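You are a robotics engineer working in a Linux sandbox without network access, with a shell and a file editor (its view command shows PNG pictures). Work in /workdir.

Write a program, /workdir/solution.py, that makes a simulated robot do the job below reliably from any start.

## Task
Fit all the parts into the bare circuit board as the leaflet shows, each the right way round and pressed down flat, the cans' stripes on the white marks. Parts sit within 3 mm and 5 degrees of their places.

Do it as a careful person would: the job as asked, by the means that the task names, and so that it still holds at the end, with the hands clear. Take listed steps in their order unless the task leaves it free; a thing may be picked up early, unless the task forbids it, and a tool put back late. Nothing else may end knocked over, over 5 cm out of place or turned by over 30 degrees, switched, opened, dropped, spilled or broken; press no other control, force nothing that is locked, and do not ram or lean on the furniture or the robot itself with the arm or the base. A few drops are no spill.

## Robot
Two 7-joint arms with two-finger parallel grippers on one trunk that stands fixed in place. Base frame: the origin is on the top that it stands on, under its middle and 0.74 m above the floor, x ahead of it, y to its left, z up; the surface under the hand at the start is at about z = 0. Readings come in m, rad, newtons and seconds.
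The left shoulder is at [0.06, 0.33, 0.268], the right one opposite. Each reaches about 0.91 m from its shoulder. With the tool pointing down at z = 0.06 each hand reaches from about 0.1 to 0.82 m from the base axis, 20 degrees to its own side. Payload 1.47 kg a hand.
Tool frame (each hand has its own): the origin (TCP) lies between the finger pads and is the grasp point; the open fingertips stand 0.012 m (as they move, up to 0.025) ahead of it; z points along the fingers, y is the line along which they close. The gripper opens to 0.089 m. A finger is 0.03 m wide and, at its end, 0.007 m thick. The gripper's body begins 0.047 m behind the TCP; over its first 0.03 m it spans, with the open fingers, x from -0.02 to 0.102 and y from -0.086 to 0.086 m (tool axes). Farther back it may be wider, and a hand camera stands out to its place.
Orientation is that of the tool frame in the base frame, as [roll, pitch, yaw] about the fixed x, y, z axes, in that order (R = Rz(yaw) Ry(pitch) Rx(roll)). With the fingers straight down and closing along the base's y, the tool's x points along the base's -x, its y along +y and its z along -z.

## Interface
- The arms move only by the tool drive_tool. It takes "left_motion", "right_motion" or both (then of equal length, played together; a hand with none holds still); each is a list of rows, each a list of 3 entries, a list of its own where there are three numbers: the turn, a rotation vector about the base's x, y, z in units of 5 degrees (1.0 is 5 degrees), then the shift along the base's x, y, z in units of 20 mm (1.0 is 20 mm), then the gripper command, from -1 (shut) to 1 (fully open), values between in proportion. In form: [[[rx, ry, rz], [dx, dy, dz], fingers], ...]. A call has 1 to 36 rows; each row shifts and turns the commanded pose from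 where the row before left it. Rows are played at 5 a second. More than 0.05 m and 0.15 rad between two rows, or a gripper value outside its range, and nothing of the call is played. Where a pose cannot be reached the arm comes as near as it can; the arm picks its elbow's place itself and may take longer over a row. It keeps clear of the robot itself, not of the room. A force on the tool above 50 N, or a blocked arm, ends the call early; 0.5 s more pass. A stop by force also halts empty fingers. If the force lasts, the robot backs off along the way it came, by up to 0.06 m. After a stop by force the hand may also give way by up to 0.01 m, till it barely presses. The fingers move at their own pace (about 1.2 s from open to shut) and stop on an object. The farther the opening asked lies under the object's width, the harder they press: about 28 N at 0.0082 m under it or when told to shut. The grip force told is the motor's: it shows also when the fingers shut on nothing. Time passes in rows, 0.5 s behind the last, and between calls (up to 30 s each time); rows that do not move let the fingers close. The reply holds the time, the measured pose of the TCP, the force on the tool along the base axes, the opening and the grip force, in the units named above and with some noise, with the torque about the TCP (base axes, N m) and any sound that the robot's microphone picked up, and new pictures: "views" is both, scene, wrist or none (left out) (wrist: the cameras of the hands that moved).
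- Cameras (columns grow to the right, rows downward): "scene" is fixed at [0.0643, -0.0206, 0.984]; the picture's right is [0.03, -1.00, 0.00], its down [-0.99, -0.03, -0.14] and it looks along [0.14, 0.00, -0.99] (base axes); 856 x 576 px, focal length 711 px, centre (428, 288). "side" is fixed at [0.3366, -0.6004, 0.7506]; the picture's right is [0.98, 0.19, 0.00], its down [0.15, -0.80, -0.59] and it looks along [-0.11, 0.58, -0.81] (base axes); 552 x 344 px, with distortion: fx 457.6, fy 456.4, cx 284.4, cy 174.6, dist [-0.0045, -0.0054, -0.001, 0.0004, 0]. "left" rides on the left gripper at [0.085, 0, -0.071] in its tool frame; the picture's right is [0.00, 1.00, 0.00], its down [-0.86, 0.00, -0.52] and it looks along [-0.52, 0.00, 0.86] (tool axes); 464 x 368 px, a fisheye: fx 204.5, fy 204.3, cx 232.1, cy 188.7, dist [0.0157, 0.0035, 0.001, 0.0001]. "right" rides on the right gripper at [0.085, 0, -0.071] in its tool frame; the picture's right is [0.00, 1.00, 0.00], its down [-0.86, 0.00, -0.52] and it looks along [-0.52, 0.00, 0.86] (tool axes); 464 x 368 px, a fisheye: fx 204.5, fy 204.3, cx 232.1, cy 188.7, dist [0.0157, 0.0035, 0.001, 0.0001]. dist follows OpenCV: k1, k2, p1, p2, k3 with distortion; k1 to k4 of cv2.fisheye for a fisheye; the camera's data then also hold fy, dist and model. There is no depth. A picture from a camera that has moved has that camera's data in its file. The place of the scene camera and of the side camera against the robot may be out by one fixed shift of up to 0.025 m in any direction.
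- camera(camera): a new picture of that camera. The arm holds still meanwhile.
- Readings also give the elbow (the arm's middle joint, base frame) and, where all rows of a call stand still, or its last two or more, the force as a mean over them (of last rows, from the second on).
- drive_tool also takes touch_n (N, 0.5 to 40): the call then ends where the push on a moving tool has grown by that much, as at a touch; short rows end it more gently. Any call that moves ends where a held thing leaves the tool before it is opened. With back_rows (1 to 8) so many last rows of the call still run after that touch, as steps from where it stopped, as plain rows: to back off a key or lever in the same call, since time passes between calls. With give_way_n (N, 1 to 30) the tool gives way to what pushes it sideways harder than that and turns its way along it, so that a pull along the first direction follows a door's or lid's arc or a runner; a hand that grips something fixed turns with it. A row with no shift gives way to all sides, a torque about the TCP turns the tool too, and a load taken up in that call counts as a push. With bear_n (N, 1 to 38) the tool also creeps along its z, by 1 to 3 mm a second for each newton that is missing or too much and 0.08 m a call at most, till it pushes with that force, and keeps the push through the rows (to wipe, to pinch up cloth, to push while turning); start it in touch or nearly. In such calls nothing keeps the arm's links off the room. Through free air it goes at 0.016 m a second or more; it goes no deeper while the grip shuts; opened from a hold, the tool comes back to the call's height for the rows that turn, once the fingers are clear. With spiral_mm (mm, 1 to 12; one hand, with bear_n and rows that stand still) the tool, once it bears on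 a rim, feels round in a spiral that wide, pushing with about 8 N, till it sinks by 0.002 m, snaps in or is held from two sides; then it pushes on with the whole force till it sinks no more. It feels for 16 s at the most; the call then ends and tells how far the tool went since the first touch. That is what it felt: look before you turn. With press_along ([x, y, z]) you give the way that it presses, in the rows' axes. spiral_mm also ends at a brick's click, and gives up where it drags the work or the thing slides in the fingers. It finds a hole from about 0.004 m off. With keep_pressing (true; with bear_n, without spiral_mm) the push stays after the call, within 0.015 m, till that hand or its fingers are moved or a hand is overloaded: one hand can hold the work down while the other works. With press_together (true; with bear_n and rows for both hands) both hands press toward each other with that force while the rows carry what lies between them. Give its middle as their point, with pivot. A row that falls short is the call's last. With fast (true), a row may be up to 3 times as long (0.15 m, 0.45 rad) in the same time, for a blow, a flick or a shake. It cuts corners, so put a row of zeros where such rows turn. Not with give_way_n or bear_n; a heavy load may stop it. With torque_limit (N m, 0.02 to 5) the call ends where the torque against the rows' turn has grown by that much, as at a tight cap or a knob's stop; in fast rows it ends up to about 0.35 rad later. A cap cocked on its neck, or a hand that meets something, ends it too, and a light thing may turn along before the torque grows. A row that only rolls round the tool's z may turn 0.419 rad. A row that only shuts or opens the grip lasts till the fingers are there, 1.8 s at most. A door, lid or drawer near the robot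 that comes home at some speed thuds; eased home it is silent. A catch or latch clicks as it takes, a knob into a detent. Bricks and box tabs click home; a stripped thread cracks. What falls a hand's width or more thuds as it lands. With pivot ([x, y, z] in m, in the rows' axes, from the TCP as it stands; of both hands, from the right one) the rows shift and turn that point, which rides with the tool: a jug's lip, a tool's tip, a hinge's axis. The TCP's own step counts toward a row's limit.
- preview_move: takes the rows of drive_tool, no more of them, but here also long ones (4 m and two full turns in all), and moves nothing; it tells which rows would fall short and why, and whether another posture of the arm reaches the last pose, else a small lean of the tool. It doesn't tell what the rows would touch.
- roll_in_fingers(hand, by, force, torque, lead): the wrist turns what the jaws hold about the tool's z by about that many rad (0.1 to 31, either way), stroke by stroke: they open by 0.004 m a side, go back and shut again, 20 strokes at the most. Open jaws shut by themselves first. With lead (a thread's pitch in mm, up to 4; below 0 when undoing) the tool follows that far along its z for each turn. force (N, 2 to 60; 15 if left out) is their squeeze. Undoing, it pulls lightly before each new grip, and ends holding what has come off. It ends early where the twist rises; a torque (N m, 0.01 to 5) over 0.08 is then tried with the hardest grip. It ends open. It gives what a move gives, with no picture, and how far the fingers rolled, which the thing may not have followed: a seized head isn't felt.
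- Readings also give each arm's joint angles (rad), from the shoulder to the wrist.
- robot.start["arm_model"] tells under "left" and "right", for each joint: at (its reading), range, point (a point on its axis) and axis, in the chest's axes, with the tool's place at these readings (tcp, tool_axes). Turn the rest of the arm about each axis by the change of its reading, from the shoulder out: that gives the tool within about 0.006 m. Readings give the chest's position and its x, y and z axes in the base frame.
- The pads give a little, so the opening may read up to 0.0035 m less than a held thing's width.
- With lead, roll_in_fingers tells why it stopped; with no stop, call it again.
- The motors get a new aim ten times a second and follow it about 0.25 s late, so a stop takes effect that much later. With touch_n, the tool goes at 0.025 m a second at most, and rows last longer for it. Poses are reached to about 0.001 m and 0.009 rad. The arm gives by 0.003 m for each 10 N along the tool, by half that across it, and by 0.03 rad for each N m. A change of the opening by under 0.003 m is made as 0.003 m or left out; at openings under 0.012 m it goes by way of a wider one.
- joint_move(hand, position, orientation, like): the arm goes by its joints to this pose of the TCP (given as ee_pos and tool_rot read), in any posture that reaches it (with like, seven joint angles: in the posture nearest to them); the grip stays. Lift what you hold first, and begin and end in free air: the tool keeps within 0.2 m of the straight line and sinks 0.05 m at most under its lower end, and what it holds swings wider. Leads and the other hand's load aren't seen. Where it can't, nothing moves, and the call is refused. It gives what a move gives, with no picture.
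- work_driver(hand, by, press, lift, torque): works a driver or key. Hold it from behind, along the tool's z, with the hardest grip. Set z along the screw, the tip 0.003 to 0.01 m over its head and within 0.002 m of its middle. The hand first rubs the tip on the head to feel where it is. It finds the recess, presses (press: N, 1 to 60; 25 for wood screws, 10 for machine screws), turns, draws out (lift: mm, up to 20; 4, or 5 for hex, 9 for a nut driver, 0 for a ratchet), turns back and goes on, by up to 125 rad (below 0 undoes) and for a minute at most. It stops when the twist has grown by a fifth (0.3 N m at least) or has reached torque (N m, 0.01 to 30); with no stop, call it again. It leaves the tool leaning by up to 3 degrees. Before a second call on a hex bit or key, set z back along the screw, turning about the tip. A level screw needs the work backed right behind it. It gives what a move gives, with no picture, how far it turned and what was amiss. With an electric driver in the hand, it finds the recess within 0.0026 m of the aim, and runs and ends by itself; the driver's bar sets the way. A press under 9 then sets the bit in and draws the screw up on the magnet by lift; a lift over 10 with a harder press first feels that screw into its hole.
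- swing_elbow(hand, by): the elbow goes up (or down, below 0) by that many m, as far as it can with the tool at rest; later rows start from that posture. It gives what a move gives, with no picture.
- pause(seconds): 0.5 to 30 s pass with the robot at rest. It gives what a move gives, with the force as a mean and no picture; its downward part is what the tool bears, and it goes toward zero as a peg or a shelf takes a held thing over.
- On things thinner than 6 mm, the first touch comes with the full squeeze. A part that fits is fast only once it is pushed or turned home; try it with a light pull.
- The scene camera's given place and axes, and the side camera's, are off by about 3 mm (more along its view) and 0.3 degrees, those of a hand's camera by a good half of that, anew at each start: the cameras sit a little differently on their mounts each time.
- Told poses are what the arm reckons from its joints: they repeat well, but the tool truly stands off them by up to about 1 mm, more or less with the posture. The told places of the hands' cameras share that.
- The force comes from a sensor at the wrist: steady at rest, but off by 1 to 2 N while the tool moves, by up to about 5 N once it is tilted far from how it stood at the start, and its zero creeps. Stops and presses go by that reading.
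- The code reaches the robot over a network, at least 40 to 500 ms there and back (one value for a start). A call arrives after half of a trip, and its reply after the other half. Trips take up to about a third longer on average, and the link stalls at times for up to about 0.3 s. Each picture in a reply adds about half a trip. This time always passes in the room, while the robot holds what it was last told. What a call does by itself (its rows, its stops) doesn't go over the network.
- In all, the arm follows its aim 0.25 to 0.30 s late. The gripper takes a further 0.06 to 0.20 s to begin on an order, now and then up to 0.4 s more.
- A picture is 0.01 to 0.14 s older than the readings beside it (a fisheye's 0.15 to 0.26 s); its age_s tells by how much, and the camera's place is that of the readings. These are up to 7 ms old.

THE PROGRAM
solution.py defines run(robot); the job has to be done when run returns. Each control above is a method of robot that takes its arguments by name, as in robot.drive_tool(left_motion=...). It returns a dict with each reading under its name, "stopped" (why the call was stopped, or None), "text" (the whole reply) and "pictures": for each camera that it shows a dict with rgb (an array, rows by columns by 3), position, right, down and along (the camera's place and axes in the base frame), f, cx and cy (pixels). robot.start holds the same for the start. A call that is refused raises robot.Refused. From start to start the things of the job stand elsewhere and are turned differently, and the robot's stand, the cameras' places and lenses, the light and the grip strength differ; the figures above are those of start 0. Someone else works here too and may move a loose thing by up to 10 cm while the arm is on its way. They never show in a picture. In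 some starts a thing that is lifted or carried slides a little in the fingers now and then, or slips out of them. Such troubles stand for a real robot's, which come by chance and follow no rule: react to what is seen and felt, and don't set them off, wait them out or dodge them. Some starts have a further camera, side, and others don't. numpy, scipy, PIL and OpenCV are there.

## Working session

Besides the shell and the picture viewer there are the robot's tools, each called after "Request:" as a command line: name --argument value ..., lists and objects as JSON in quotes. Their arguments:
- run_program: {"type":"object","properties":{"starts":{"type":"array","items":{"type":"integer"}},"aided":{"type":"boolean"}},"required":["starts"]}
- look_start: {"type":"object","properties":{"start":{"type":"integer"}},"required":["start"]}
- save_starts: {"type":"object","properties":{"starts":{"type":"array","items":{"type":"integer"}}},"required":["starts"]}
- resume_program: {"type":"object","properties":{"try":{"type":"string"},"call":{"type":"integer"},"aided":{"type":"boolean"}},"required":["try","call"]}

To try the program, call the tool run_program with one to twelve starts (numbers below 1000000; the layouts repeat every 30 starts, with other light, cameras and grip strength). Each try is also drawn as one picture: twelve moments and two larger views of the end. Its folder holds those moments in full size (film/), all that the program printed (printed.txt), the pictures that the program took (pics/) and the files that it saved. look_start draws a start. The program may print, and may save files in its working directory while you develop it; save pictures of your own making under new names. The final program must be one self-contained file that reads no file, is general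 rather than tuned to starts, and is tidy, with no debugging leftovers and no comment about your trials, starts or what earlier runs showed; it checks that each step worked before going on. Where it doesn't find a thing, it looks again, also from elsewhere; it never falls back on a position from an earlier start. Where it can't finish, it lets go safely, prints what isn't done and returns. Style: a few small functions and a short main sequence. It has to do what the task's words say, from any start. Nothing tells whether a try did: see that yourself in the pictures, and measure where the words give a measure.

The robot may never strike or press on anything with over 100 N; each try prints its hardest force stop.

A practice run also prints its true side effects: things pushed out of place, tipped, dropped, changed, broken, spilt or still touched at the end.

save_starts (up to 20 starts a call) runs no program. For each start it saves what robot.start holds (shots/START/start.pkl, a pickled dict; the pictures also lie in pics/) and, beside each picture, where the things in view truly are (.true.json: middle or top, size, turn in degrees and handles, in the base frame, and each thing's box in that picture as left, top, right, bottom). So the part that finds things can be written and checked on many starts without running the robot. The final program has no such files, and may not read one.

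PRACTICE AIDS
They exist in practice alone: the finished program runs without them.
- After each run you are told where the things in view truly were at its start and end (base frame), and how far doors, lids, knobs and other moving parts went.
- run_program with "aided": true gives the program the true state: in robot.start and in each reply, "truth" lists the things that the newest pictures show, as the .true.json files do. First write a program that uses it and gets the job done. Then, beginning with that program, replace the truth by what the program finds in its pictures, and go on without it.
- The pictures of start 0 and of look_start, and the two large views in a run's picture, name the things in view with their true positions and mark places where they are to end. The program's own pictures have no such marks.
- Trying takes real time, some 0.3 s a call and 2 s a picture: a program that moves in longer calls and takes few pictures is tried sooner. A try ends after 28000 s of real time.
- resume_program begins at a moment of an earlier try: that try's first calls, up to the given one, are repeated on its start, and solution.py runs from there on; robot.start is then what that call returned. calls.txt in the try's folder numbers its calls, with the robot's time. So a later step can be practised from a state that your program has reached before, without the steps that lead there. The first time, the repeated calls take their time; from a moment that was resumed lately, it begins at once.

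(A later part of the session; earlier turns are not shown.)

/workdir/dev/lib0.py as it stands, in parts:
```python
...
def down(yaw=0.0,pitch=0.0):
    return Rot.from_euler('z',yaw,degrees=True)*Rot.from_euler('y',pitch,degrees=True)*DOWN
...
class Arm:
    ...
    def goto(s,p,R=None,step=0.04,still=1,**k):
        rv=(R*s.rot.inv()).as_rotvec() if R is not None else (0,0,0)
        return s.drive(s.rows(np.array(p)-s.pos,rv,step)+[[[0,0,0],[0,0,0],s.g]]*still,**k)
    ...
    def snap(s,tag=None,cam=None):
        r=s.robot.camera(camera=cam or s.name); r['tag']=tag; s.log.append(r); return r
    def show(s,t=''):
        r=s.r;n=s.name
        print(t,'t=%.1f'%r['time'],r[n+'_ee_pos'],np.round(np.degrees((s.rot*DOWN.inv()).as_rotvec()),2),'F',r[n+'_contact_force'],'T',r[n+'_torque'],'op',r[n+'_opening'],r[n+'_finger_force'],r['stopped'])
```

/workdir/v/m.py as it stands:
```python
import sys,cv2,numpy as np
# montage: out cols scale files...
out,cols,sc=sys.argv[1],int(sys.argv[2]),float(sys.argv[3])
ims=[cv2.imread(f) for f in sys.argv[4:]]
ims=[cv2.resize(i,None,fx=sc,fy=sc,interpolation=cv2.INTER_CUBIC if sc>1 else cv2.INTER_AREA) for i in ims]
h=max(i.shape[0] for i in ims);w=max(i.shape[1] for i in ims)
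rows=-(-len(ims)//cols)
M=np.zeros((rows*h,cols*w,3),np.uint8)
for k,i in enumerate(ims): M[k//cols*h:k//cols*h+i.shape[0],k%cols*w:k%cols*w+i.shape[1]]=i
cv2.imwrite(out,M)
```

View /workdir/v/o.png

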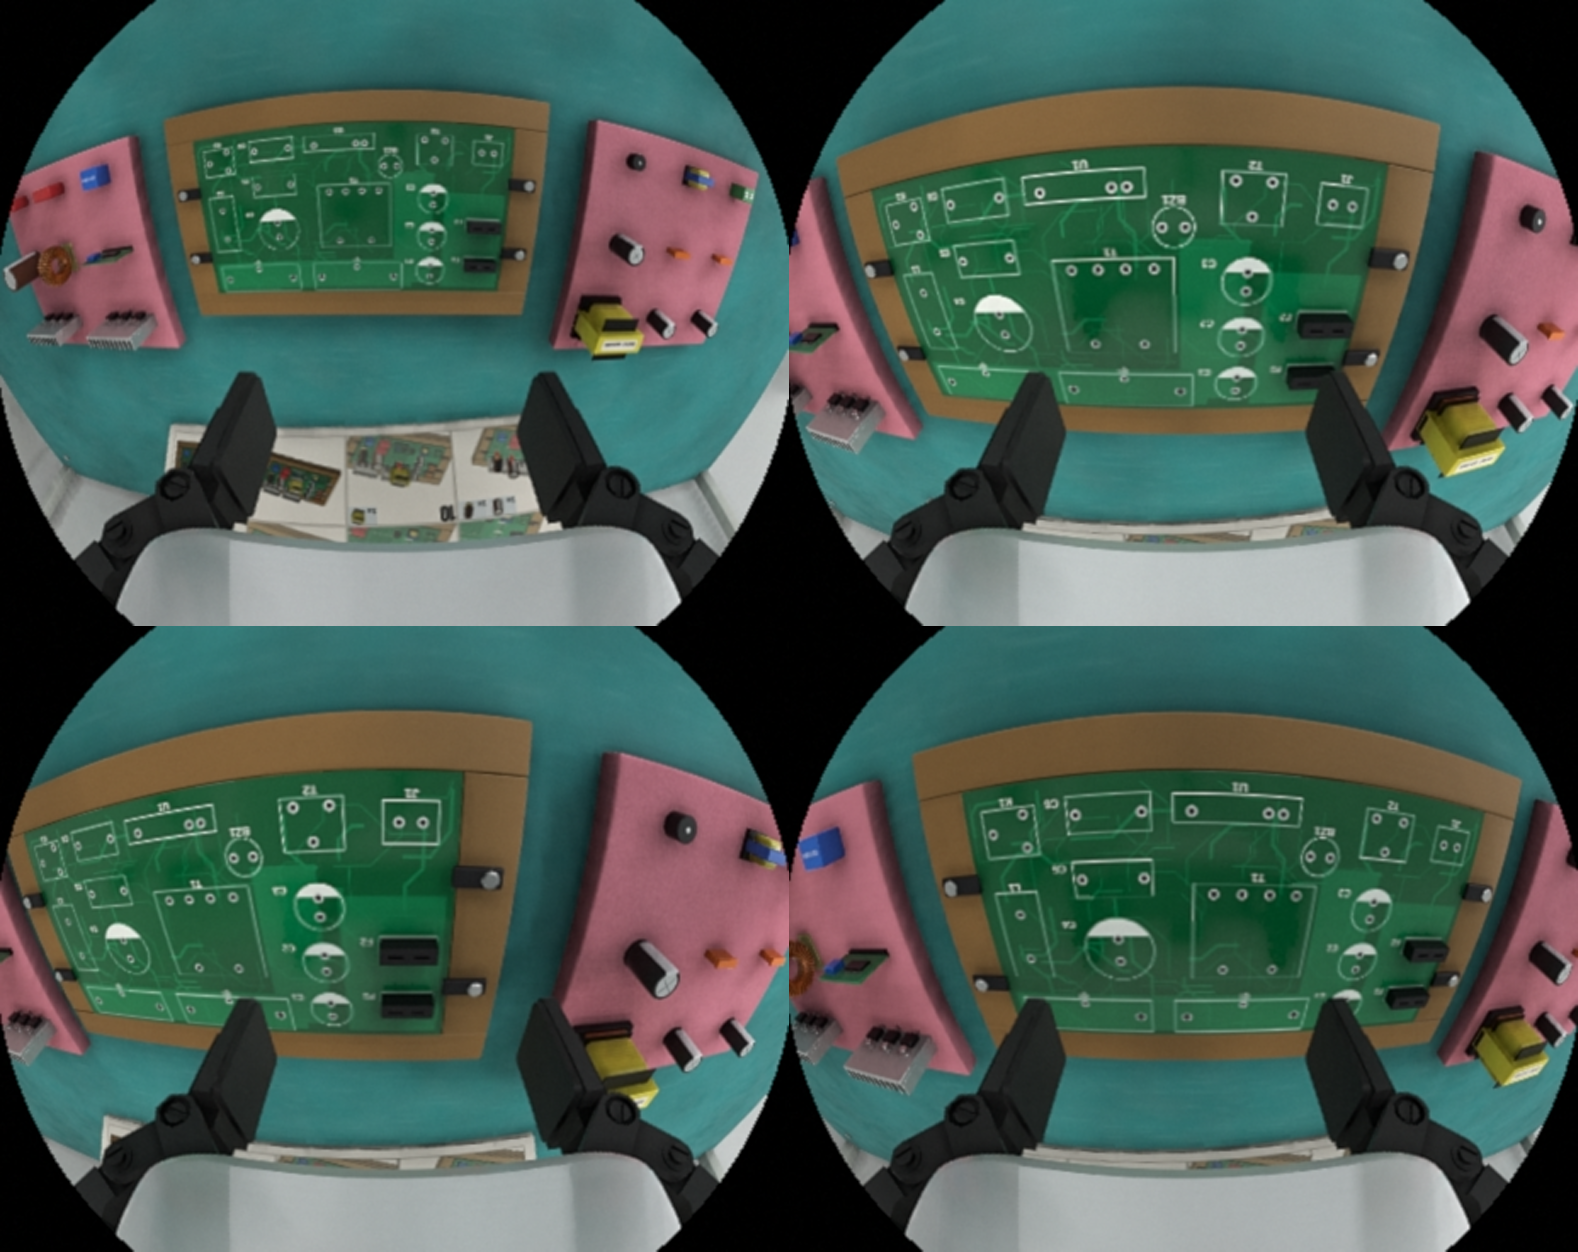

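View /workdir/v/o2.png

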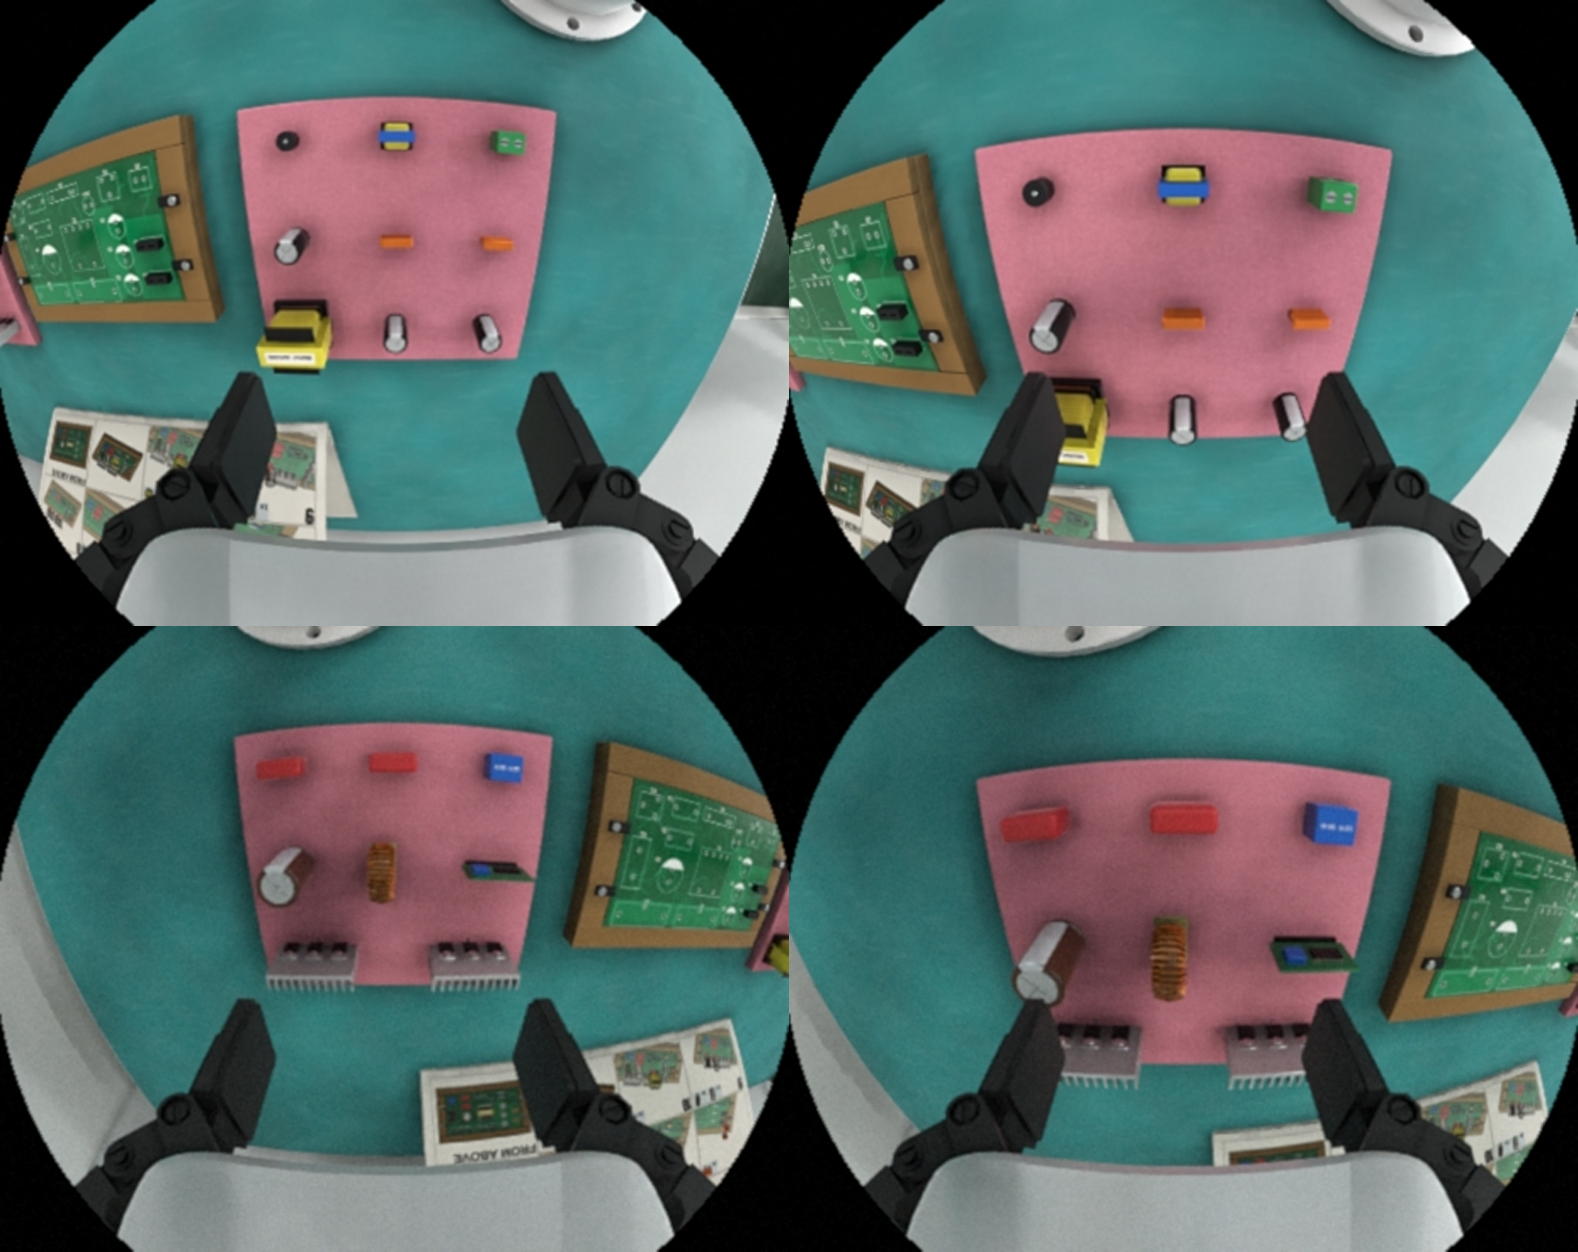

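```bash
cd /workdir; cat > dev/geo.py <<'E'
import numpy as np,cv2
def axes(c):
    R=np.array([c['right'],c['down'],c['along']],float)
    u,_,v=np.linalg.svd(R); return u@v
def project(c,P):
    q=(np.asarray(P,float)-c['position'])@axes(c).T
    if c.get('model')=='fisheye':
        r=np.hypot(q[...,0],q[...,1])+1e-12;t=np.arctan2(r,q[...,2]);k=c['dist'];t2=t*t
        s=t*(1+t2*(k[0]+t2*(k[1]+t2*(k[2]+t2*k[3]))))/r
    else: s=1/q[...,2]
    return np.stack([c['cx']+c['f']*q[...,0]*s,c['cy']+c.get('fy',c['f'])*q[...,1]*s],-1)
def ray(c,uv):
    uv=np.asarray(uv,float);x=(uv[...,0]-c['cx'])/c['f'];y=(uv[...,1]-c['cy'])/c.get('fy',c['f'])
    if c.get('model')=='fisheye':
        d=np.hypot(x,y)+1e-12;t=d.copy();k=c['dist']
        for _ in range(8):
            t2=t*t;t=d/(1+t2*(k[0]+t2*(k[1]+t2*(k[2]+t2*k[3]))))
        q=np.stack([x/d*np.sin(t),y/d*np.sin(t),np.cos(t)],-1)
    else:
        q=np.stack([x,y,np.ones_like(x)],-1);q/=np.linalg.norm(q,axis=-1,keepdims=True)
    return q@axes(c)
def hit(c,uv,z):
    d=ray(c,uv);return c['position']+d*((z-c['position'][2])/d[...,2])[...,None]
def ortho(c,x0,x1,y0,y1,z,res):
    X,Y=np.meshgrid(np.arange(x1,x0,-res),np.arange(y1,y0,-res),indexing='ij')
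    uv=project(c,np.stack([X,Y,np.full_like(X,z)],-1)).astype(np.float32)
    return cv2.remap(c['rgb'],uv[...,0],uv[...,1],cv2.INTER_CUBIC)
E
cat > v/d.py <<'E'
import sys;sys.path.insert(0,'dev')
from geo import *
import pickle
s=pickle.load(open('shots/0/start.pkl','rb'))['pictures']
print(hit(s['scene'],[[310,117],[607,106]],0))
s=pickle.load(open('shots/1/start.pkl','rb'))['pictures']
c=s['scene']
b=hit(c,[[287,328],[509,184]],0);print(b,np.linalg.norm(b[1]-b[0]))
e=(b[1]-b[0]);e/=np.linalg.norm(e)
d=ray(c,[176,100]);t=((b[0]-c['position'])@e)/(d@e);print(c['position']+t*d, hit(c,[203,256],0))
log=pickle.load(open('runs/004_start0/log.pkl','rb'))
P=[r['pictures'][k] for r in log if r.get('tag') for k in r['pictures']]
for z in (0.014,0.016,0.018,0.02,0.022):
    O=[ortho(p,0.2,0.32,-0.11,0.11,z,0.00025).astype(float).min(-1) for p in P[1:4]]
    O=[o-cv2.GaussianBlur(o,(0,0),8) for o in O]
    print(z,np.corrcoef([o[100:].ravel() for o in O])[[0,0,1],[1,2,2]])
E
python3 v/d.py
```

```text
[[ 4.47854868e-01  1.63311363e-01 -1.11022302e-16]
 [ 4.79104736e-01 -2.66518044e-01  0.00000000e+00]]
[[ 0.39677927  0.07820938  0.        ]
 [ 0.46739327 -0.34413078  0.        ]] 0.42820269204966327
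[0.54621901 0.10319525 0.26533656] [0.58538987 0.11001028 0.        ]
0.014 [0.20342791 0.30399211 0.11495616]
0.016 [0.30428283 0.48886557 0.2000079 ]
0.018 [0.55237714 0.78715177 0.46634475]
0.02 [0.73911705 0.77686486 0.69326215]
0.022 [0.57977594 0.47866215 0.30712621]
```

```bash
cd /workdir; cat > dev/e2.py <<'E'
def run(robot):
    log=[]
    L=Arm(robot,'left',log);R=Arm(robot,'right',log)
    o=np.array([0.448,0.163,0]);e=np.array([0.0725,-0.997,0]);b=np.array([0.997,0.0725,0]);up=0.494*b+[0,0,0.87];n=-0.87*b+[0,0,0.494]
    def leaf(A,col,row):
        p=o+e*(0.062+0.102*col)+up*(0.225-0.088*row)
        Rt=down(4,-20)
        cam=p+n*0.142
        tcp=cam-Rt.apply([0.085,0,-0.071])
        A.goto(tcp,Rt);A.show(('leaf',col,row));A.snap(('leaf',col,row))
    R.goto([0.30,-0.33,0.27],down())
    for c,r in [(1,0),(0,1),(1,1),(1,2),(0,2)]: leaf(L,c,r)
    L.goto([0.28,0.0,0.2],down())
    def board(A):
        for yaw in (0,90,-90,0):
            A.goto([0.26,0,0.15],down(yaw));A.show(('b',yaw));print(A.r[A.name+'_joint angles'])
            for (x,y,z) in ([(0.22,0,0.045),(0.22,0.06,0.045),(0.22,-0.06,0.045),(0.28,-0.06,0.045),(0.28,0,0.045),(0.28,0.06,0.045)] if yaw==0 and not A.__dict__.get('done') else [(0.26,0.0,0.08),(0.26,0.05,0.08),(0.26,-0.05,0.08)]):
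                p=np.array([x,y,z])+Rot.from_euler('z',yaw,degrees=True).apply([0.045,0,0.005])
                A.goto(p,down(yaw),still=2);A.snap(('board',yaw,x,y,z))
            A.done=1
            A.goto([0.26,0,0.15],down(yaw))
    board(L)
    L.goto([0.28,0.33,0.25],down())
    for c,r in [(2,0),(3,0),(3,1),(2,1),(2,2),(3,2)]: leaf(R,c,r)
    R.goto([0.28,0.0,0.2],down())
    board(R)
    R.goto([0.30,-0.28,0.27],down());R.show()
    pickle.dump(log,open('log.pkl','wb'))
E
cat dev/lib0.py dev/e2.py > solution.py
```

```text
(no output)
```

Request:
run_program --starts '[0]'

```text
start 0: the program ran to its end; ended at 120 s after 103 calls; force stops 0; side effects: none; picture: runs/005_start0/film.png
truly, at the start (base frame, m): round buzzer middle [0.198, 0.163, 0.016], turned -90.0 degrees; blue relay middle [0.198, -0.223, 0.019], turned -90.0 degrees; green terminal connector middle [0.198, 0.287, 0.02], turned -90.0 degrees; small transformer middle [0.198, 0.225, 0.02], turned -90.0 degrees; red film capacitor middle [0.198, -0.285, 0.021], turned -90.0 degrees; red film capacitor middle [0.198, -0.347, 0.021], turned -90.0 degrees; orange blade fuse middle [0.26, 0.287, 0.017], turned -90.0 degrees; orange blade fuse middle [0.26, 0.225, 0.017], turned -90.0 degrees; black can capacitor middle [0.322, 0.287, 0.024], turned -90.0 degrees; black can capacitor middle [0.322, 0.225, 0.024], turned -90.0 degrees; black can capacitor middle [0.26, 0.163, 0.024], turned -90.0 degrees; green control card middle [0.259, -0.223, 0.025], turned -90.0 degrees; heat sink middle [0.323, -0.232, 0.03], turned -90.0 degrees; heat sink middle [0.323, -0.338, 0.03], turned -90.0 degrees; copper ring inductor middle [0.26, -0.291, 0.03], turned -90.0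 degrees; brown can capacitor middle [0.26, -0.347, 0.031], turned -90.0 degrees
truly, at the end (base frame, m): round buzzer middle [0.198, 0.163, 0.016], turned -90.0 degrees; blue relay middle [0.198, -0.223, 0.019], turned -90.0 degrees; green terminal connector middle [0.198, 0.287, 0.02], turned -90.0 degrees; small transformer middle [0.198, 0.225, 0.02], turned -90.0 degrees; red film capacitor middle [0.198, -0.285, 0.021], turned -90.0 degrees; red film capacitor middle [0.198, -0.347, 0.021], turned -90.0 degrees; orange blade fuse middle [0.26, 0.287, 0.017], turned -90.0 degrees; orange blade fuse middle [0.26, 0.225, 0.017], turned -90.0 degrees; black can capacitor middle [0.322, 0.287, 0.024], turned -90.0 degrees; black can capacitor middle [0.322, 0.225, 0.024], turned -90.0 degrees; black can capacitor middle [0.26, 0.163, 0.024], turned -90.0 degrees; green control card middle [0.259, -0.223, 0.025], turned -90.0 degrees; heat sink middle [0.323, -0.232, 0.03], turned -90.0 degrees; heat sink middle [0.323, -0.338, 0.03], turned -90.0 degrees; copper ring inductor middle [0.26, -0.291, 0.03], turned -90.0 degrees; brown can capacitor middle [0.26, -0.347, 0.031], turned -90.0 degrees
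 op 0.0888 0.0 None
('leaf', 0, 2) t=11.4 [0.4575, 0.1021, 0.0754] [  0.68 -19.99   4.05] F [-0.1, -0.4, 0.2] T [0.05, 0.01, 0.02] op 0.0888 0.0 None
('b', 0) t=14.8 [0.2608, 0.0005, 0.15] [-0.03 -0.    0.03] F [-0.4, -0.1, 0.2] T [0.02, -0.06, 0.0] op 0.0888 0.1 None
[0.988, -0.171, 0.037, 2.466, 0.007, 0.846, -2.122]
('b', 90) t=30.1 [0.2607, -0.0002, 0.1499] [ 1.60e-01 -2.00e-02  9.01e+01] F [-0.6, 0.0, 0.2] T [0.0, -0.09, 0.0] op 0.0888 0.1 None
[0.794, -0.171, 0.227, 2.463, 0.052, 0.848, -0.585]
('b', -90) t=42.0 [0.2601, 0.0004, 0.1497] [ 7.00e-02  1.10e-01 -9.01e+01] F [-0.5, -0.1, 0.2] T [0.01, -0.07, 0.0] op 0.0888 0.0 None
[0.522, -0.194, 0.497, 2.464, 0.12, 0.853, 2.499]
('b', 0) t=51.4 [0.2602, -0.0005, 0.1505] [ -0.06   0.18 -17.74] F [-0.3, 0.0, 0.2] T [0.0, -0.05, 0.0] op 0.0888 0.0 None
[-0.524, -1.079, 1.302, 2.368, 1.042, 1.398, 3.063]
('leaf', 2, 0) t=61.4 [0.5582, -0.0971, 0.2289] [  0.48 -20.17   3.8 ] F [-0.2, -0.2, 0.2] T [0.03, -0.02, 0.01] op 0.0888 0.0 None
('leaf', 3, 0) t=63.1 [0.5658, -0.1973, 0.2284] [  1.   -19.69   4.  ] F [-0.2, -0.1, 0.2] T [0.01, -0.03, 0.0] op 0.0888 0.0 None
('leaf', 3, 1) t=65.5 [0.5237, -0.1993, 0.1508] [  0.9  -20.1    3.98] F [-0.1, -0.1, 0.1] T [0.02, -0.02, 0.0] op 0.0888 0.0 None
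('leaf', 2, 1) t=67.1 [0.5153, -0.0995, 0.1525] [  0.31 -20.12   4.1 ] F [-0.2, -0.1, 0.2] T [0.01, -0.04, 0.0] op 0.0888 0.1 None
('leaf', 2, 2) t=68.8 [0.4721, -0.1024, 0.0743] [  0.79 -19.99   3.96] F [-0.2, 0.0, 0.1] T [0.0, -0.03, 0.0] op 0.0888 0.1 None
('leaf', 3, 2) t=70.4 [0.4794, -0.2039, 0.0759] [  0.9  -19.98   3.98] F [-0.1, 0.1, 0.1] T [-0.01, -0.02, -0.02] op 0.0888 0.0 None
('b', 0) t=74.3 [0.2599, -0.0002, 0.15] [-0.21  0.11  0.26] F [-0.3, -0.1, 0.1] T [0.01, -0.05, 0.0] op 0.0888 0.0 None
[0.977, -0.169, 0.047, 2.463, 0.01, 0.852, -2.129]
('b', 90) t=89.6 [0.2601, 0.0001, 0.1499] [ 2.100e-01 -6.000e-02  8.999e+01] F [-0.3, 0.0, 0.6] T [-0.01, -0.06, 0.0] op 0.0888 0.1 None
[2.443, -0.754, -1.299, 2.407, -0.81, 1.136, -3.058]
('b', -90) t=101.5 [0.2597, 0.0003, 0.1495] [ 2.00e-02  1.60e-01 -9.01e+01] F [-0.1, 0.1, 0.1] T [-0.02, -0.03, 0.0] op 0.0888 0.1 None
[2.019, -0.298, -0.974, 2.456, -0.316, 0.883, -0.297]
('b', 0) t=111.3 [0.2602, -0.0004, 0.1504] [ 0.44 -0.23  0.32] F [-0.3, -0.2, 0.2] T [0.03, -0.05, -0.01] op 0.0888 0.1 None
[2.313, -0.543, -1.225, 2.438, -0.618, 0.993, -1.642]
 t=120.2 [0.2998, -0.2801, 0.2709] [ 0.32 -0.29 -0.32] F [-0.2, 0.0, 0.3] T [-0.01, -0.04, -0.01] op 0.0888 0.1 None
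```

```bash
cd /workdir; cat > v/e.py <<'E'
import sys;sys.path.insert(0,'dev')
from geo import *
import pickle
log=pickle.load(open('runs/005_start0/log.pkl','rb'))
P={(k,)+r['tag']:r['pictures'][k] for r in log if r.get('tag') for k in r['pictures']}
o=np.array([0.448,0.163,0]);e=np.array([0.0725,-0.997,0]);b=np.array([0.997,0.0725,0]);up=0.494*b+[0,0,0.87]
T={}
for k,c in P.items():
    if k[1]!='leaf':continue
    col,row=k[2:]
    p=o+e*(0.062+0.102*col)+up*(0.225-0.088*row)
    V,U=np.meshgrid(np.arange(0.05,-0.05,-0.00027),np.arange(-0.055,0.055,0.00027),indexing='ij')
    uv=project(c,p+U[...,None]*e+V[...,None]*up).astype(np.float32)
    T[col,row]=cv2.remap(c['rgb'],uv[...,0],uv[...,1],cv2.INTER_LANCZOS4)[:,:,::-1]
T[0,0]=T[1,0]*0
cv2.imwrite('v/o.png',np.vstack([np.hstack([T[c,r] for c in range(4)]) for r in range(3)]))
E
python3 v/e.py
```

```text
(no output)
```

View /workdir/v/o.png

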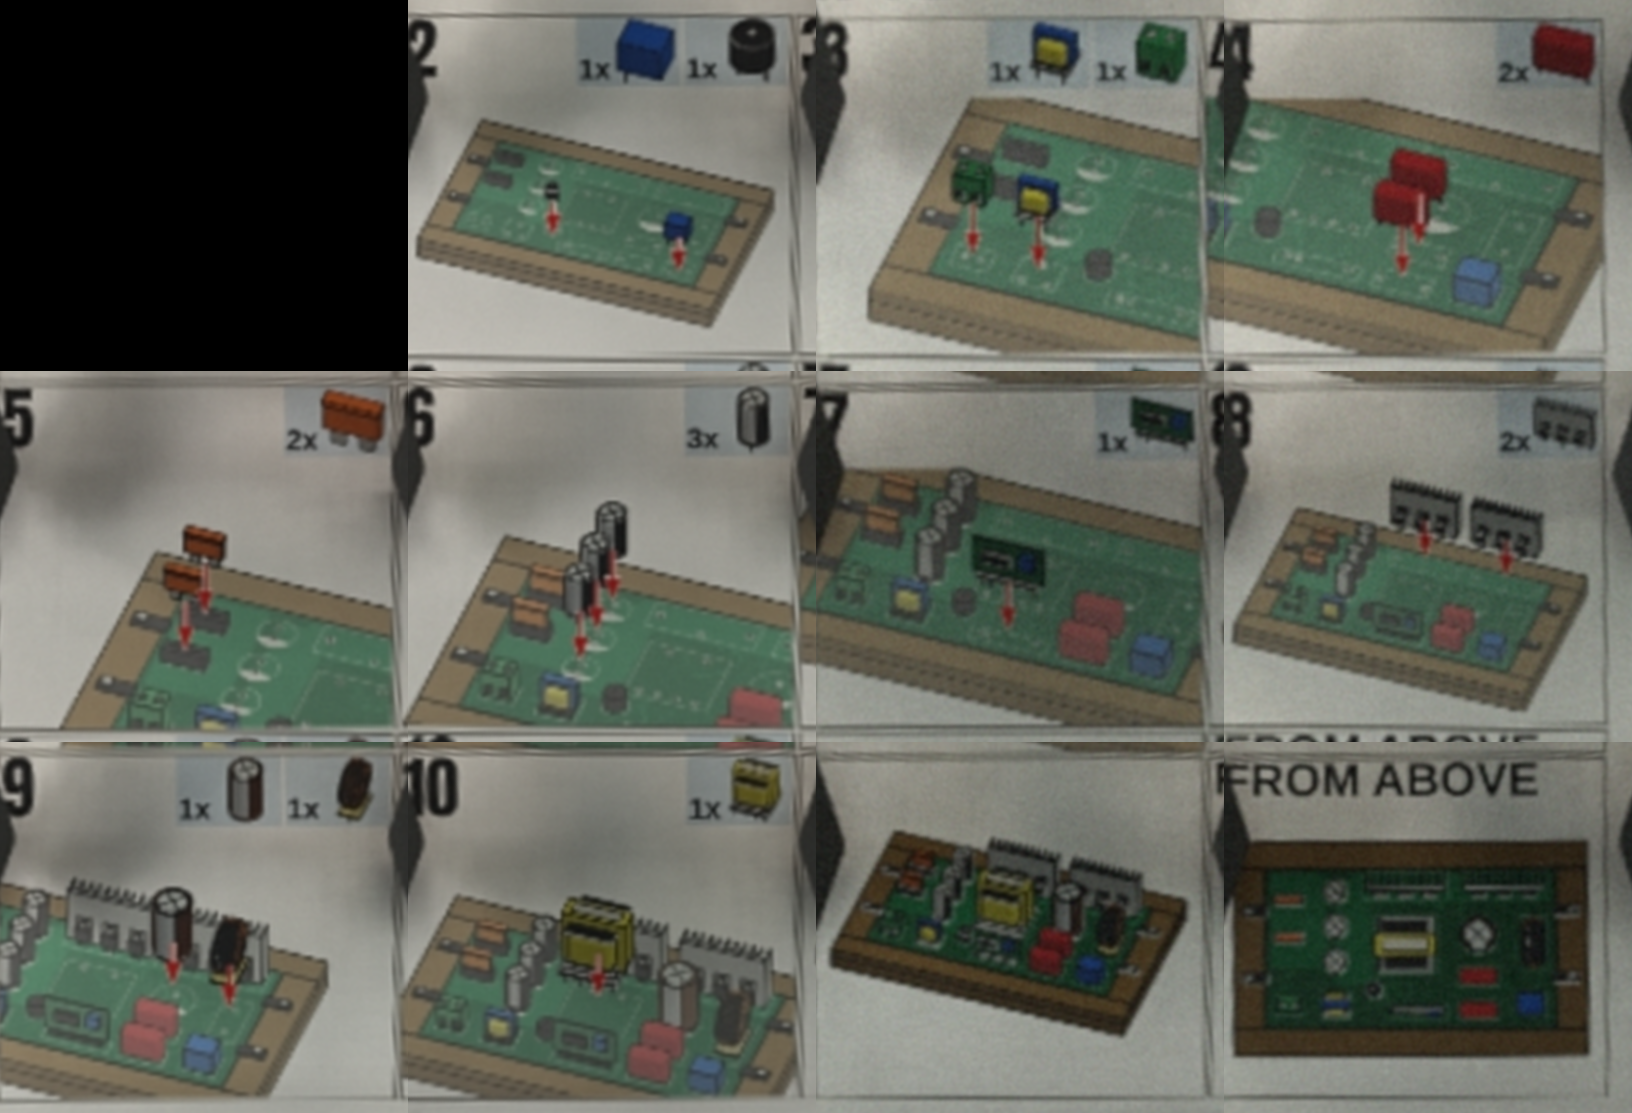

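```bash
cd /workdir
cat > v/f.py <<'E'
import sys;sys.path.insert(0,'dev')
from geo import *
import pickle
log=pickle.load(open('runs/005_start0/log.pkl','rb'))
P=[r['pictures'][k] for r in log if r.get('tag') and r['tag'][0]=='board' for k in r['pictures'] if k=='left'][:6]
res=0.00015
X,Y=np.meshgrid(np.arange(0.335,0.185,-res),np.arange(0.125,-0.125,-res),indexing='ij')
acc=0;ws=0
for c in P:
    o=ortho(c,0.185,0.335,-0.125,0.125,0.0193,res).astype(float)
    d=np.hypot(X-c['position'][0]-0.0,Y-c['position'][1])
    w=np.exp(-(d/0.022)**2/2)+1e-12
    acc=acc+o*w[...,None];ws=ws+w
cv2.imwrite('v/o.png',(acc/ws[...,None])[:,:,::-1])
E
python3 v/f.py
```

```text
[ WARN:0@1.142] global loadsave.cpp:1063 imwrite_ Unsupported depth image for selected encoder is fallbacked to CV_8U.
```

View /workdir/v/o.png

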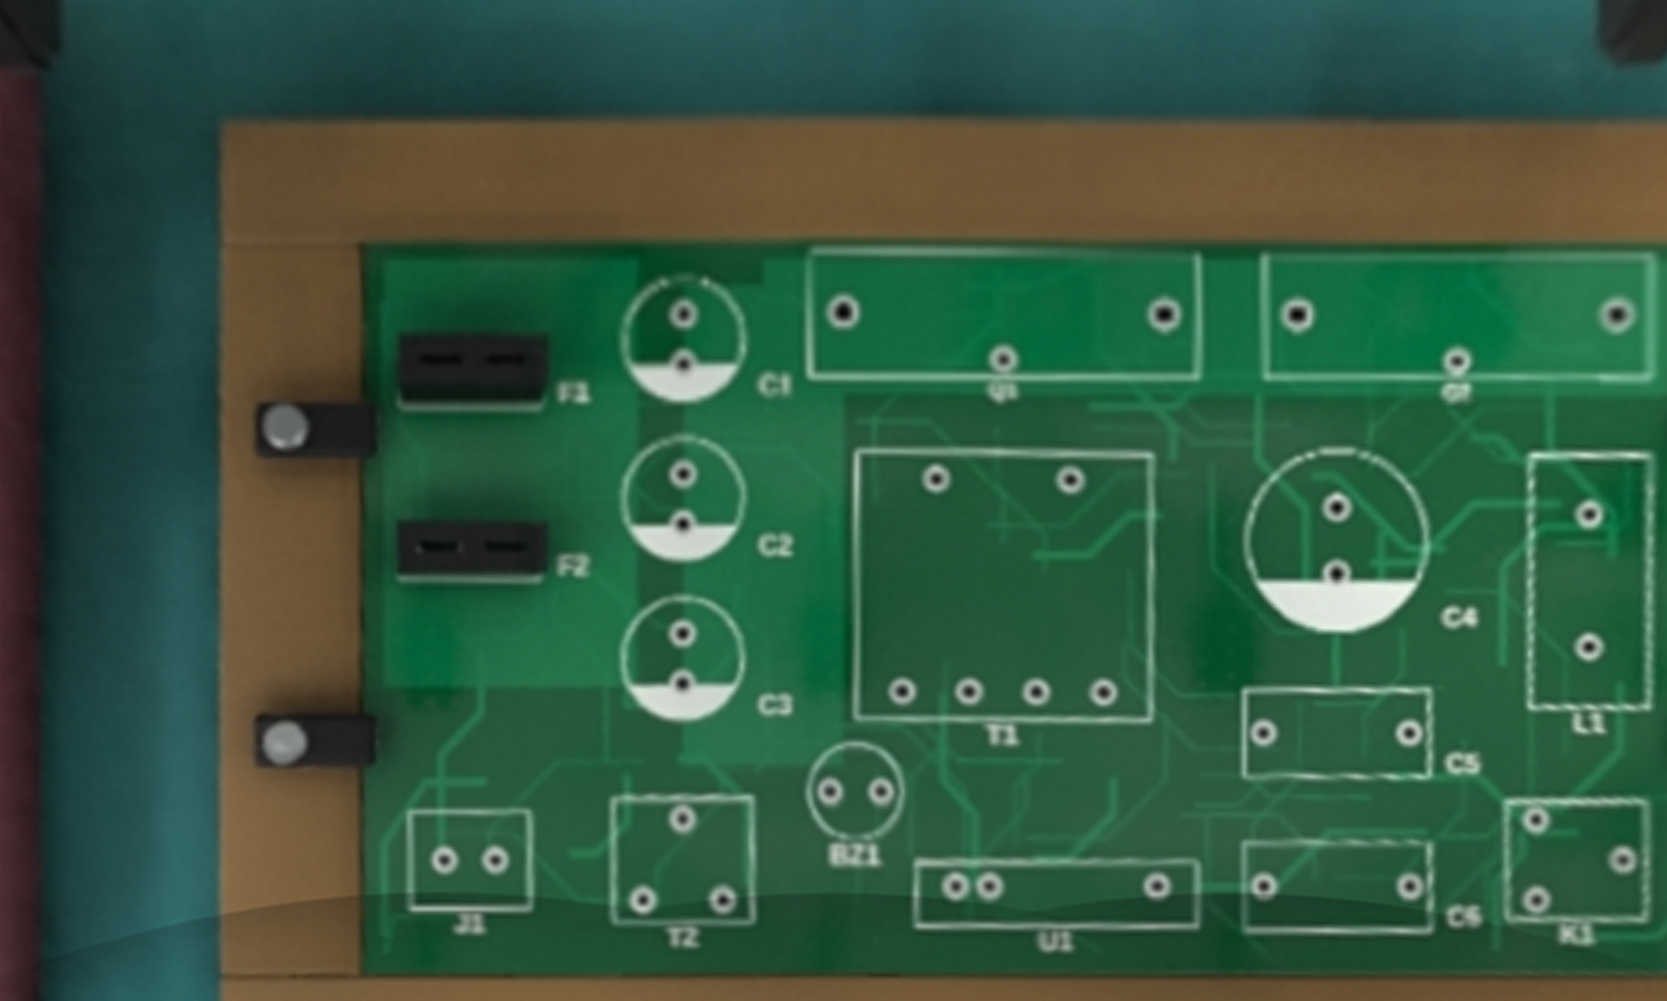

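```bash
cd /workdir; cat > dev/bd.py <<'E'
from geo import *
from scipy.optimize import least_squares
from scipy.spatial.transform import Rotation as Rot
px=dict(C1=[(684,314),(684,364)],C2=[(683,474),(683,524)],C3=[(683,634),(683,684)],Q1=[(843,312),(1164,314),(1003,359)],Q2=[(1297,315),(1617,315),(1457,361)],
T1=[(936,478),(1070,480),(902,691),(969,691),(1036,692),(1103,692)],C4=[(1337,508),(1337,574)],L1=[(1589,514),(1589,647)],C5=[(1263,733),(1409,733)],C6=[(1263,886),(1410,886)],
K1=[(1536,820),(1623,860),(1536,900)],BZ=[(830,791),(881,791)],U1=[(956,886),(989,886),(1157,886)],T2=[(683,819),(643,900),(723,900)],J1=[(444,860),(495,860)])
names=[k for k in px for _ in px[k]]
H0=np.array([[0.335-r*0.00015,0.125-c*0.00015,0.0193] for k in px for c,r in px[k]])
res=0.0002
g=np.arange(-12,13)*res
rr=np.hypot(*np.meshgrid(g,g))
ring=cv2.GaussianBlur(((rr>0.001)&(rr<0.0021)).astype(np.float32),(0,0),1.5)
def find(c,P,rad=0.003):
    gray=c['rgb'][...,0].astype(np.float32)
    n=12+int(rad/res);g=np.arange(-n,n+1)*res
    X,Y=np.meshgrid(g,g,indexing='ij')
    uv=project(c,P+np.stack([X,Y,0*X],-1)).astype(np.float32)
    if uv.min()<1 or uv[...,0].max()>462 or uv[...,1].max()>366: return None
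    p=cv2.remap(gray,uv[...,0],uv[...,1],cv2.INTER_CUBIC)
    m=cv2.matchTemplate(p,ring,cv2.TM_CCOEFF_NORMED)
    i,j=np.unravel_index(m.argmax(),m.shape)
    if m[i,j]<0.6 or min(i,j)==0 or max(i,j)==len(m)-1: return None
    di=0.5*(m[i-1,j]-m[i+1,j])/(m[i-1,j]-2*m[i,j]+m[i+1,j]);dj=0.5*(m[i,j-1]-m[i,j+1])/(m[i,j-1]-2*m[i,j]+m[i,j+1])
    k=len(m)//2
    return project(c,P+np.array([i+di-k,j+dj-k,0])*res),m[i,j]
def moved(c,x):
    d=dict(c);R=Rot.from_rotvec(x[3:6]).apply(axes(c));d['position']=c['position']+x[:3];d['right'],d['down'],d['along']=R;return d
E
cat > v/g.py <<'E'
import sys;sys.path.insert(0,'dev')
from bd import *
import pickle
np.set_printoptions(precision=2,suppress=True,linewidth=150)
log=pickle.load(open('runs/005_start0/log.pkl','rb'))
V=[]
for a,r in zip(log,log[1:]):
    if r.get('tag') and r['tag'][0]=='board':
        k=list(r['pictures'])[0];c=r['pictures'][k]
        c2=c
        for it in range(2):
            obs=[(i,find(c2,P,0.004 if it==0 else 0.001)) for i,P in enumerate(H0)]
            obs=[(i,o[0]) for i,o in obs if o is not None and np.linalg.norm(H0[i]-c['position'])<0.17]
            I=np.array([o[0] for o in obs]);U=np.array([o[1] for o in obs])
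            s=least_squares(lambda x:(project(moved(c,x),H0[I])-U).ravel(),np.zeros(6),loss='cauchy',f_scale=0.3,x_scale=0.001)
            c2=moved(c,s.x)
        V.append(dict(k=k,c=c,I=I,U=U,x=s.x,tag=r['tag'],r=a))
def f(p):
    H=H0.copy();H[:,:2]+=p[:2*len(H0)].reshape(-1,2);q=p[2*len(H0):].reshape(-1,6)
    return np.concatenate([(project(moved(v['c'],x),H[v['I']])-v['U']).ravel() for v,x in zip(V,q)]+[p[:2*len(H0)]*100])
p0=np.concatenate([np.zeros(2*len(H0))]+[v['x'] for v in V])
s=least_squares(f,p0,loss='soft_l1',f_scale=0.2,x_scale=0.001,max_nfev=15)
H=H0.copy();H[:,:2]+=s.x[:2*len(H0)].reshape(-1,2)
print('rms',np.sqrt(np.mean(s.fun**2)),np.median(abs(s.fun)))
for v,x in zip(V,s.x[2*len(H0):].reshape(-1,6)):
    v['x']=x;print(v['k'],v['tag'][1:],len(v['I']),x[:3]*1000,np.degrees(x[3:]))
B=np.stack([-(H[:,1]+0.0295),H[:,0]-0.2435],1)*1000
for k in px: print(k,B[[n==k for n in names]].round(2).tolist())
pickle.dump((V,H),open('v/ba.pkl','wb'))
E
time python3 v/g.py
```

```text
Traceback (most recent call last):
  File "/workdir/v/g.py", line 15, in <module>
    s=least_squares(lambda x:(project(moved(c,x),H0[I])-U).ravel(),np.zeros(6),loss='cauchy',f_scale=0.3,x_scale=0.001)
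  File "/workdir/v/g.py", line 15, in <lambda>
    s=least_squares(lambda x:(project(moved(c,x),H0[I])-U).ravel(),np.zeros(6),loss='cauchy',f_scale=0.3,x_scale=0.001)
                                                 ~~^^^
IndexError: arrays used as indices must be of integer (or boolean) type

real	0m1.036s
user	0m1.084s
sys	0m0.064s
```

```bash
cd /workdir; python3 - <<'E'
s=open('v/g.py').read()
s=s.replace("            I=np.array","            if len(obs)<6: print('skip',k,r['tag'],c['position'],len(obs));break\n            I=np.array").replace("        V.append","        if len(obs)>=6: V.append")
open('v/g.py','w').write(s)
E
time python3 v/g.py
```

```text
skip left ('board', 0, 0.26, 0.0, 0.08) [0.18 0.03 0.22] 0
skip left ('board', 0, 0.26, 0.05, 0.08) [0.18 0.03 0.22] 0
skip left ('board', 0, 0.26, -0.05, 0.08) [0.18 0.03 0.22] 0
rms 0.057823235949147525 0.030706763428412387
left (0, 0.22, 0, 0.045) 29 [ 0.28 -0.36  0.34] [0.17 0.12 0.05]
left (0, 0.22, 0.06, 0.045) 22 [ 0.37 -0.04  0.54] [0.13 0.14 0.07]
left (0, 0.22, -0.06, 0.045) 30 [ 0.16 -0.11  0.17] [0.16 0.09 0.05]
left (0, 0.28, -0.06, 0.045) 31 [ 0.13 -0.21  0.38] [0.13 0.08 0.02]
left (0, 0.28, 0, 0.045) 29 [-0.04 -0.39  0.36] [0.12 0.13 0.04]
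left (0, 0.28, 0.06, 0.045) 21 [ 0.52 -0.16  0.65] [0.12 0.23 0.02]
left (90, 0.26, 0.0, 0.08) 26 [-0.68  1.63  0.62] [ 0.03 -0.02 -0.01]
left (90, 0.26, 0.05, 0.08) 19 [-0.28  1.66  0.8 ] [ 0.02 -0.01 -0.01]
left (90, 0.26, -0.05, 0.08) 27 [-0.4   1.53  0.54] [0.   0.09 0.02]
left (-90, 0.26, 0.0, 0.08) 21 [-2.24 -1.42  0.69] [ 0.36 -0.24  0.  ]
left (-90, 0.26, 0.05, 0.08) 9 [-3.29  1.18  0.29] [-0.56 -0.63  0.32]
left (-90, 0.26, -0.05, 0.08) 27 [-2.49 -1.38  0.75] [ 0.41 -0.28  0.01]
right (0, 0.22, 0, 0.045) 31 [-0.62  1.44  1.8 ] [ 0.25 -0.14  0.01]
right (0, 0.22, 0.06, 0.045) 21 [-0.66  1.81  2.07] [ 0.21 -0.03  0.02]
right (0, 0.22, -0.06, 0.045) 30 [-0.82  1.47  1.85] [ 0.28 -0.17 -0.02]
right (0, 0.28, -0.06, 0.045) 31 [-0.9   1.41  1.79] [ 0.25 -0.12 -0.04]
right (0, 0.28, 0, 0.045) 32 [-0.56  1.62  2.08] [ 0.26 -0.07 -0.04]
right (0, 0.28, 0.06, 0.045) 23 [-0.48  1.45  2.03] [ 0.25 -0.01 -0.02]
right (90, 0.26, 0.0, 0.08) 26 [-1.09  0.83  2.08] [ 0.34  0.11 -0.01]
right (90, 0.26, 0.05, 0.08) 19 [-1.07  0.9   2.36] [ 0.26  0.04 -0.03]
right (90, 0.26, -0.05, 0.08) 27 [-0.77  0.76  1.71] [ 0.33  0.14 -0.01]
right (-90, 0.26, 0.0, 0.08) 21 [-0.71  1.46  2.12] [ 0.03 -0.3  -0.08]
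right (-90, 0.26, 0.05, 0.08) 10 [-0.5   1.65  2.11] [-0.02 -0.27 -0.05]
right (-90, 0.26, -0.05, 0.08) 26 [-1.11  1.17  1.96] [ 0.1  -0.37 -0.04]
right (0, 0.26, 0.0, 0.08) 28 [-0.64  1.29  2.2 ] [ 0.31 -0.02 -0.  ]
right (0, 0.26, 0.05, 0.08) 20 [-0.44  1.53  2.04] [ 0.25 -0.03 -0.03]
right (0, 0.26, -0.05, 0.08) 31 [-0.91  1.06  1.71] [ 0.33 -0.14 -0.01]
C1 [[-51.96, 44.45], [-51.9, 36.9]]
C2 [[-52.0, 20.43], [-52.05, 12.9]]
C3 [[-52.04, -3.63], [-52.05, -11.1]]
Q1 [[-27.94, 44.65], [20.05, 44.52], [-3.96, 37.55]]
Q2 [[40.09, 44.49], [87.98, 44.39], [64.03, 37.39]]
T1 [[-13.98, 19.6], [6.02, 19.56], [-19.03, -12.4], [-9.03, -12.41], [0.95, -12.43], [10.96, -12.43]]
C4 [[45.99, 15.5], [46.05, 5.4]]
L1 [[83.95, 14.43], [83.91, -5.5]]
C5 [[34.92, -18.45], [56.93, -18.47]]
C6 [[34.85, -41.43], [56.88, -41.44]]
K1 [[75.85, -31.48], [88.8, -37.45], [75.82, -43.42]]
BZ [[-29.9, -27.38], [-22.24, -27.39]]
U1 [[-11.07, -41.4], [-6.1, -41.4], [18.9, -41.41]]
T2 [[-52.09, -31.4], [-58.1, -43.35], [-46.12, -43.36]]
J1 [[-88.02, -37.33], [-80.35, -37.35]]
real	0m5.757s
user	0m7.219s
sys	0m0.089s
```

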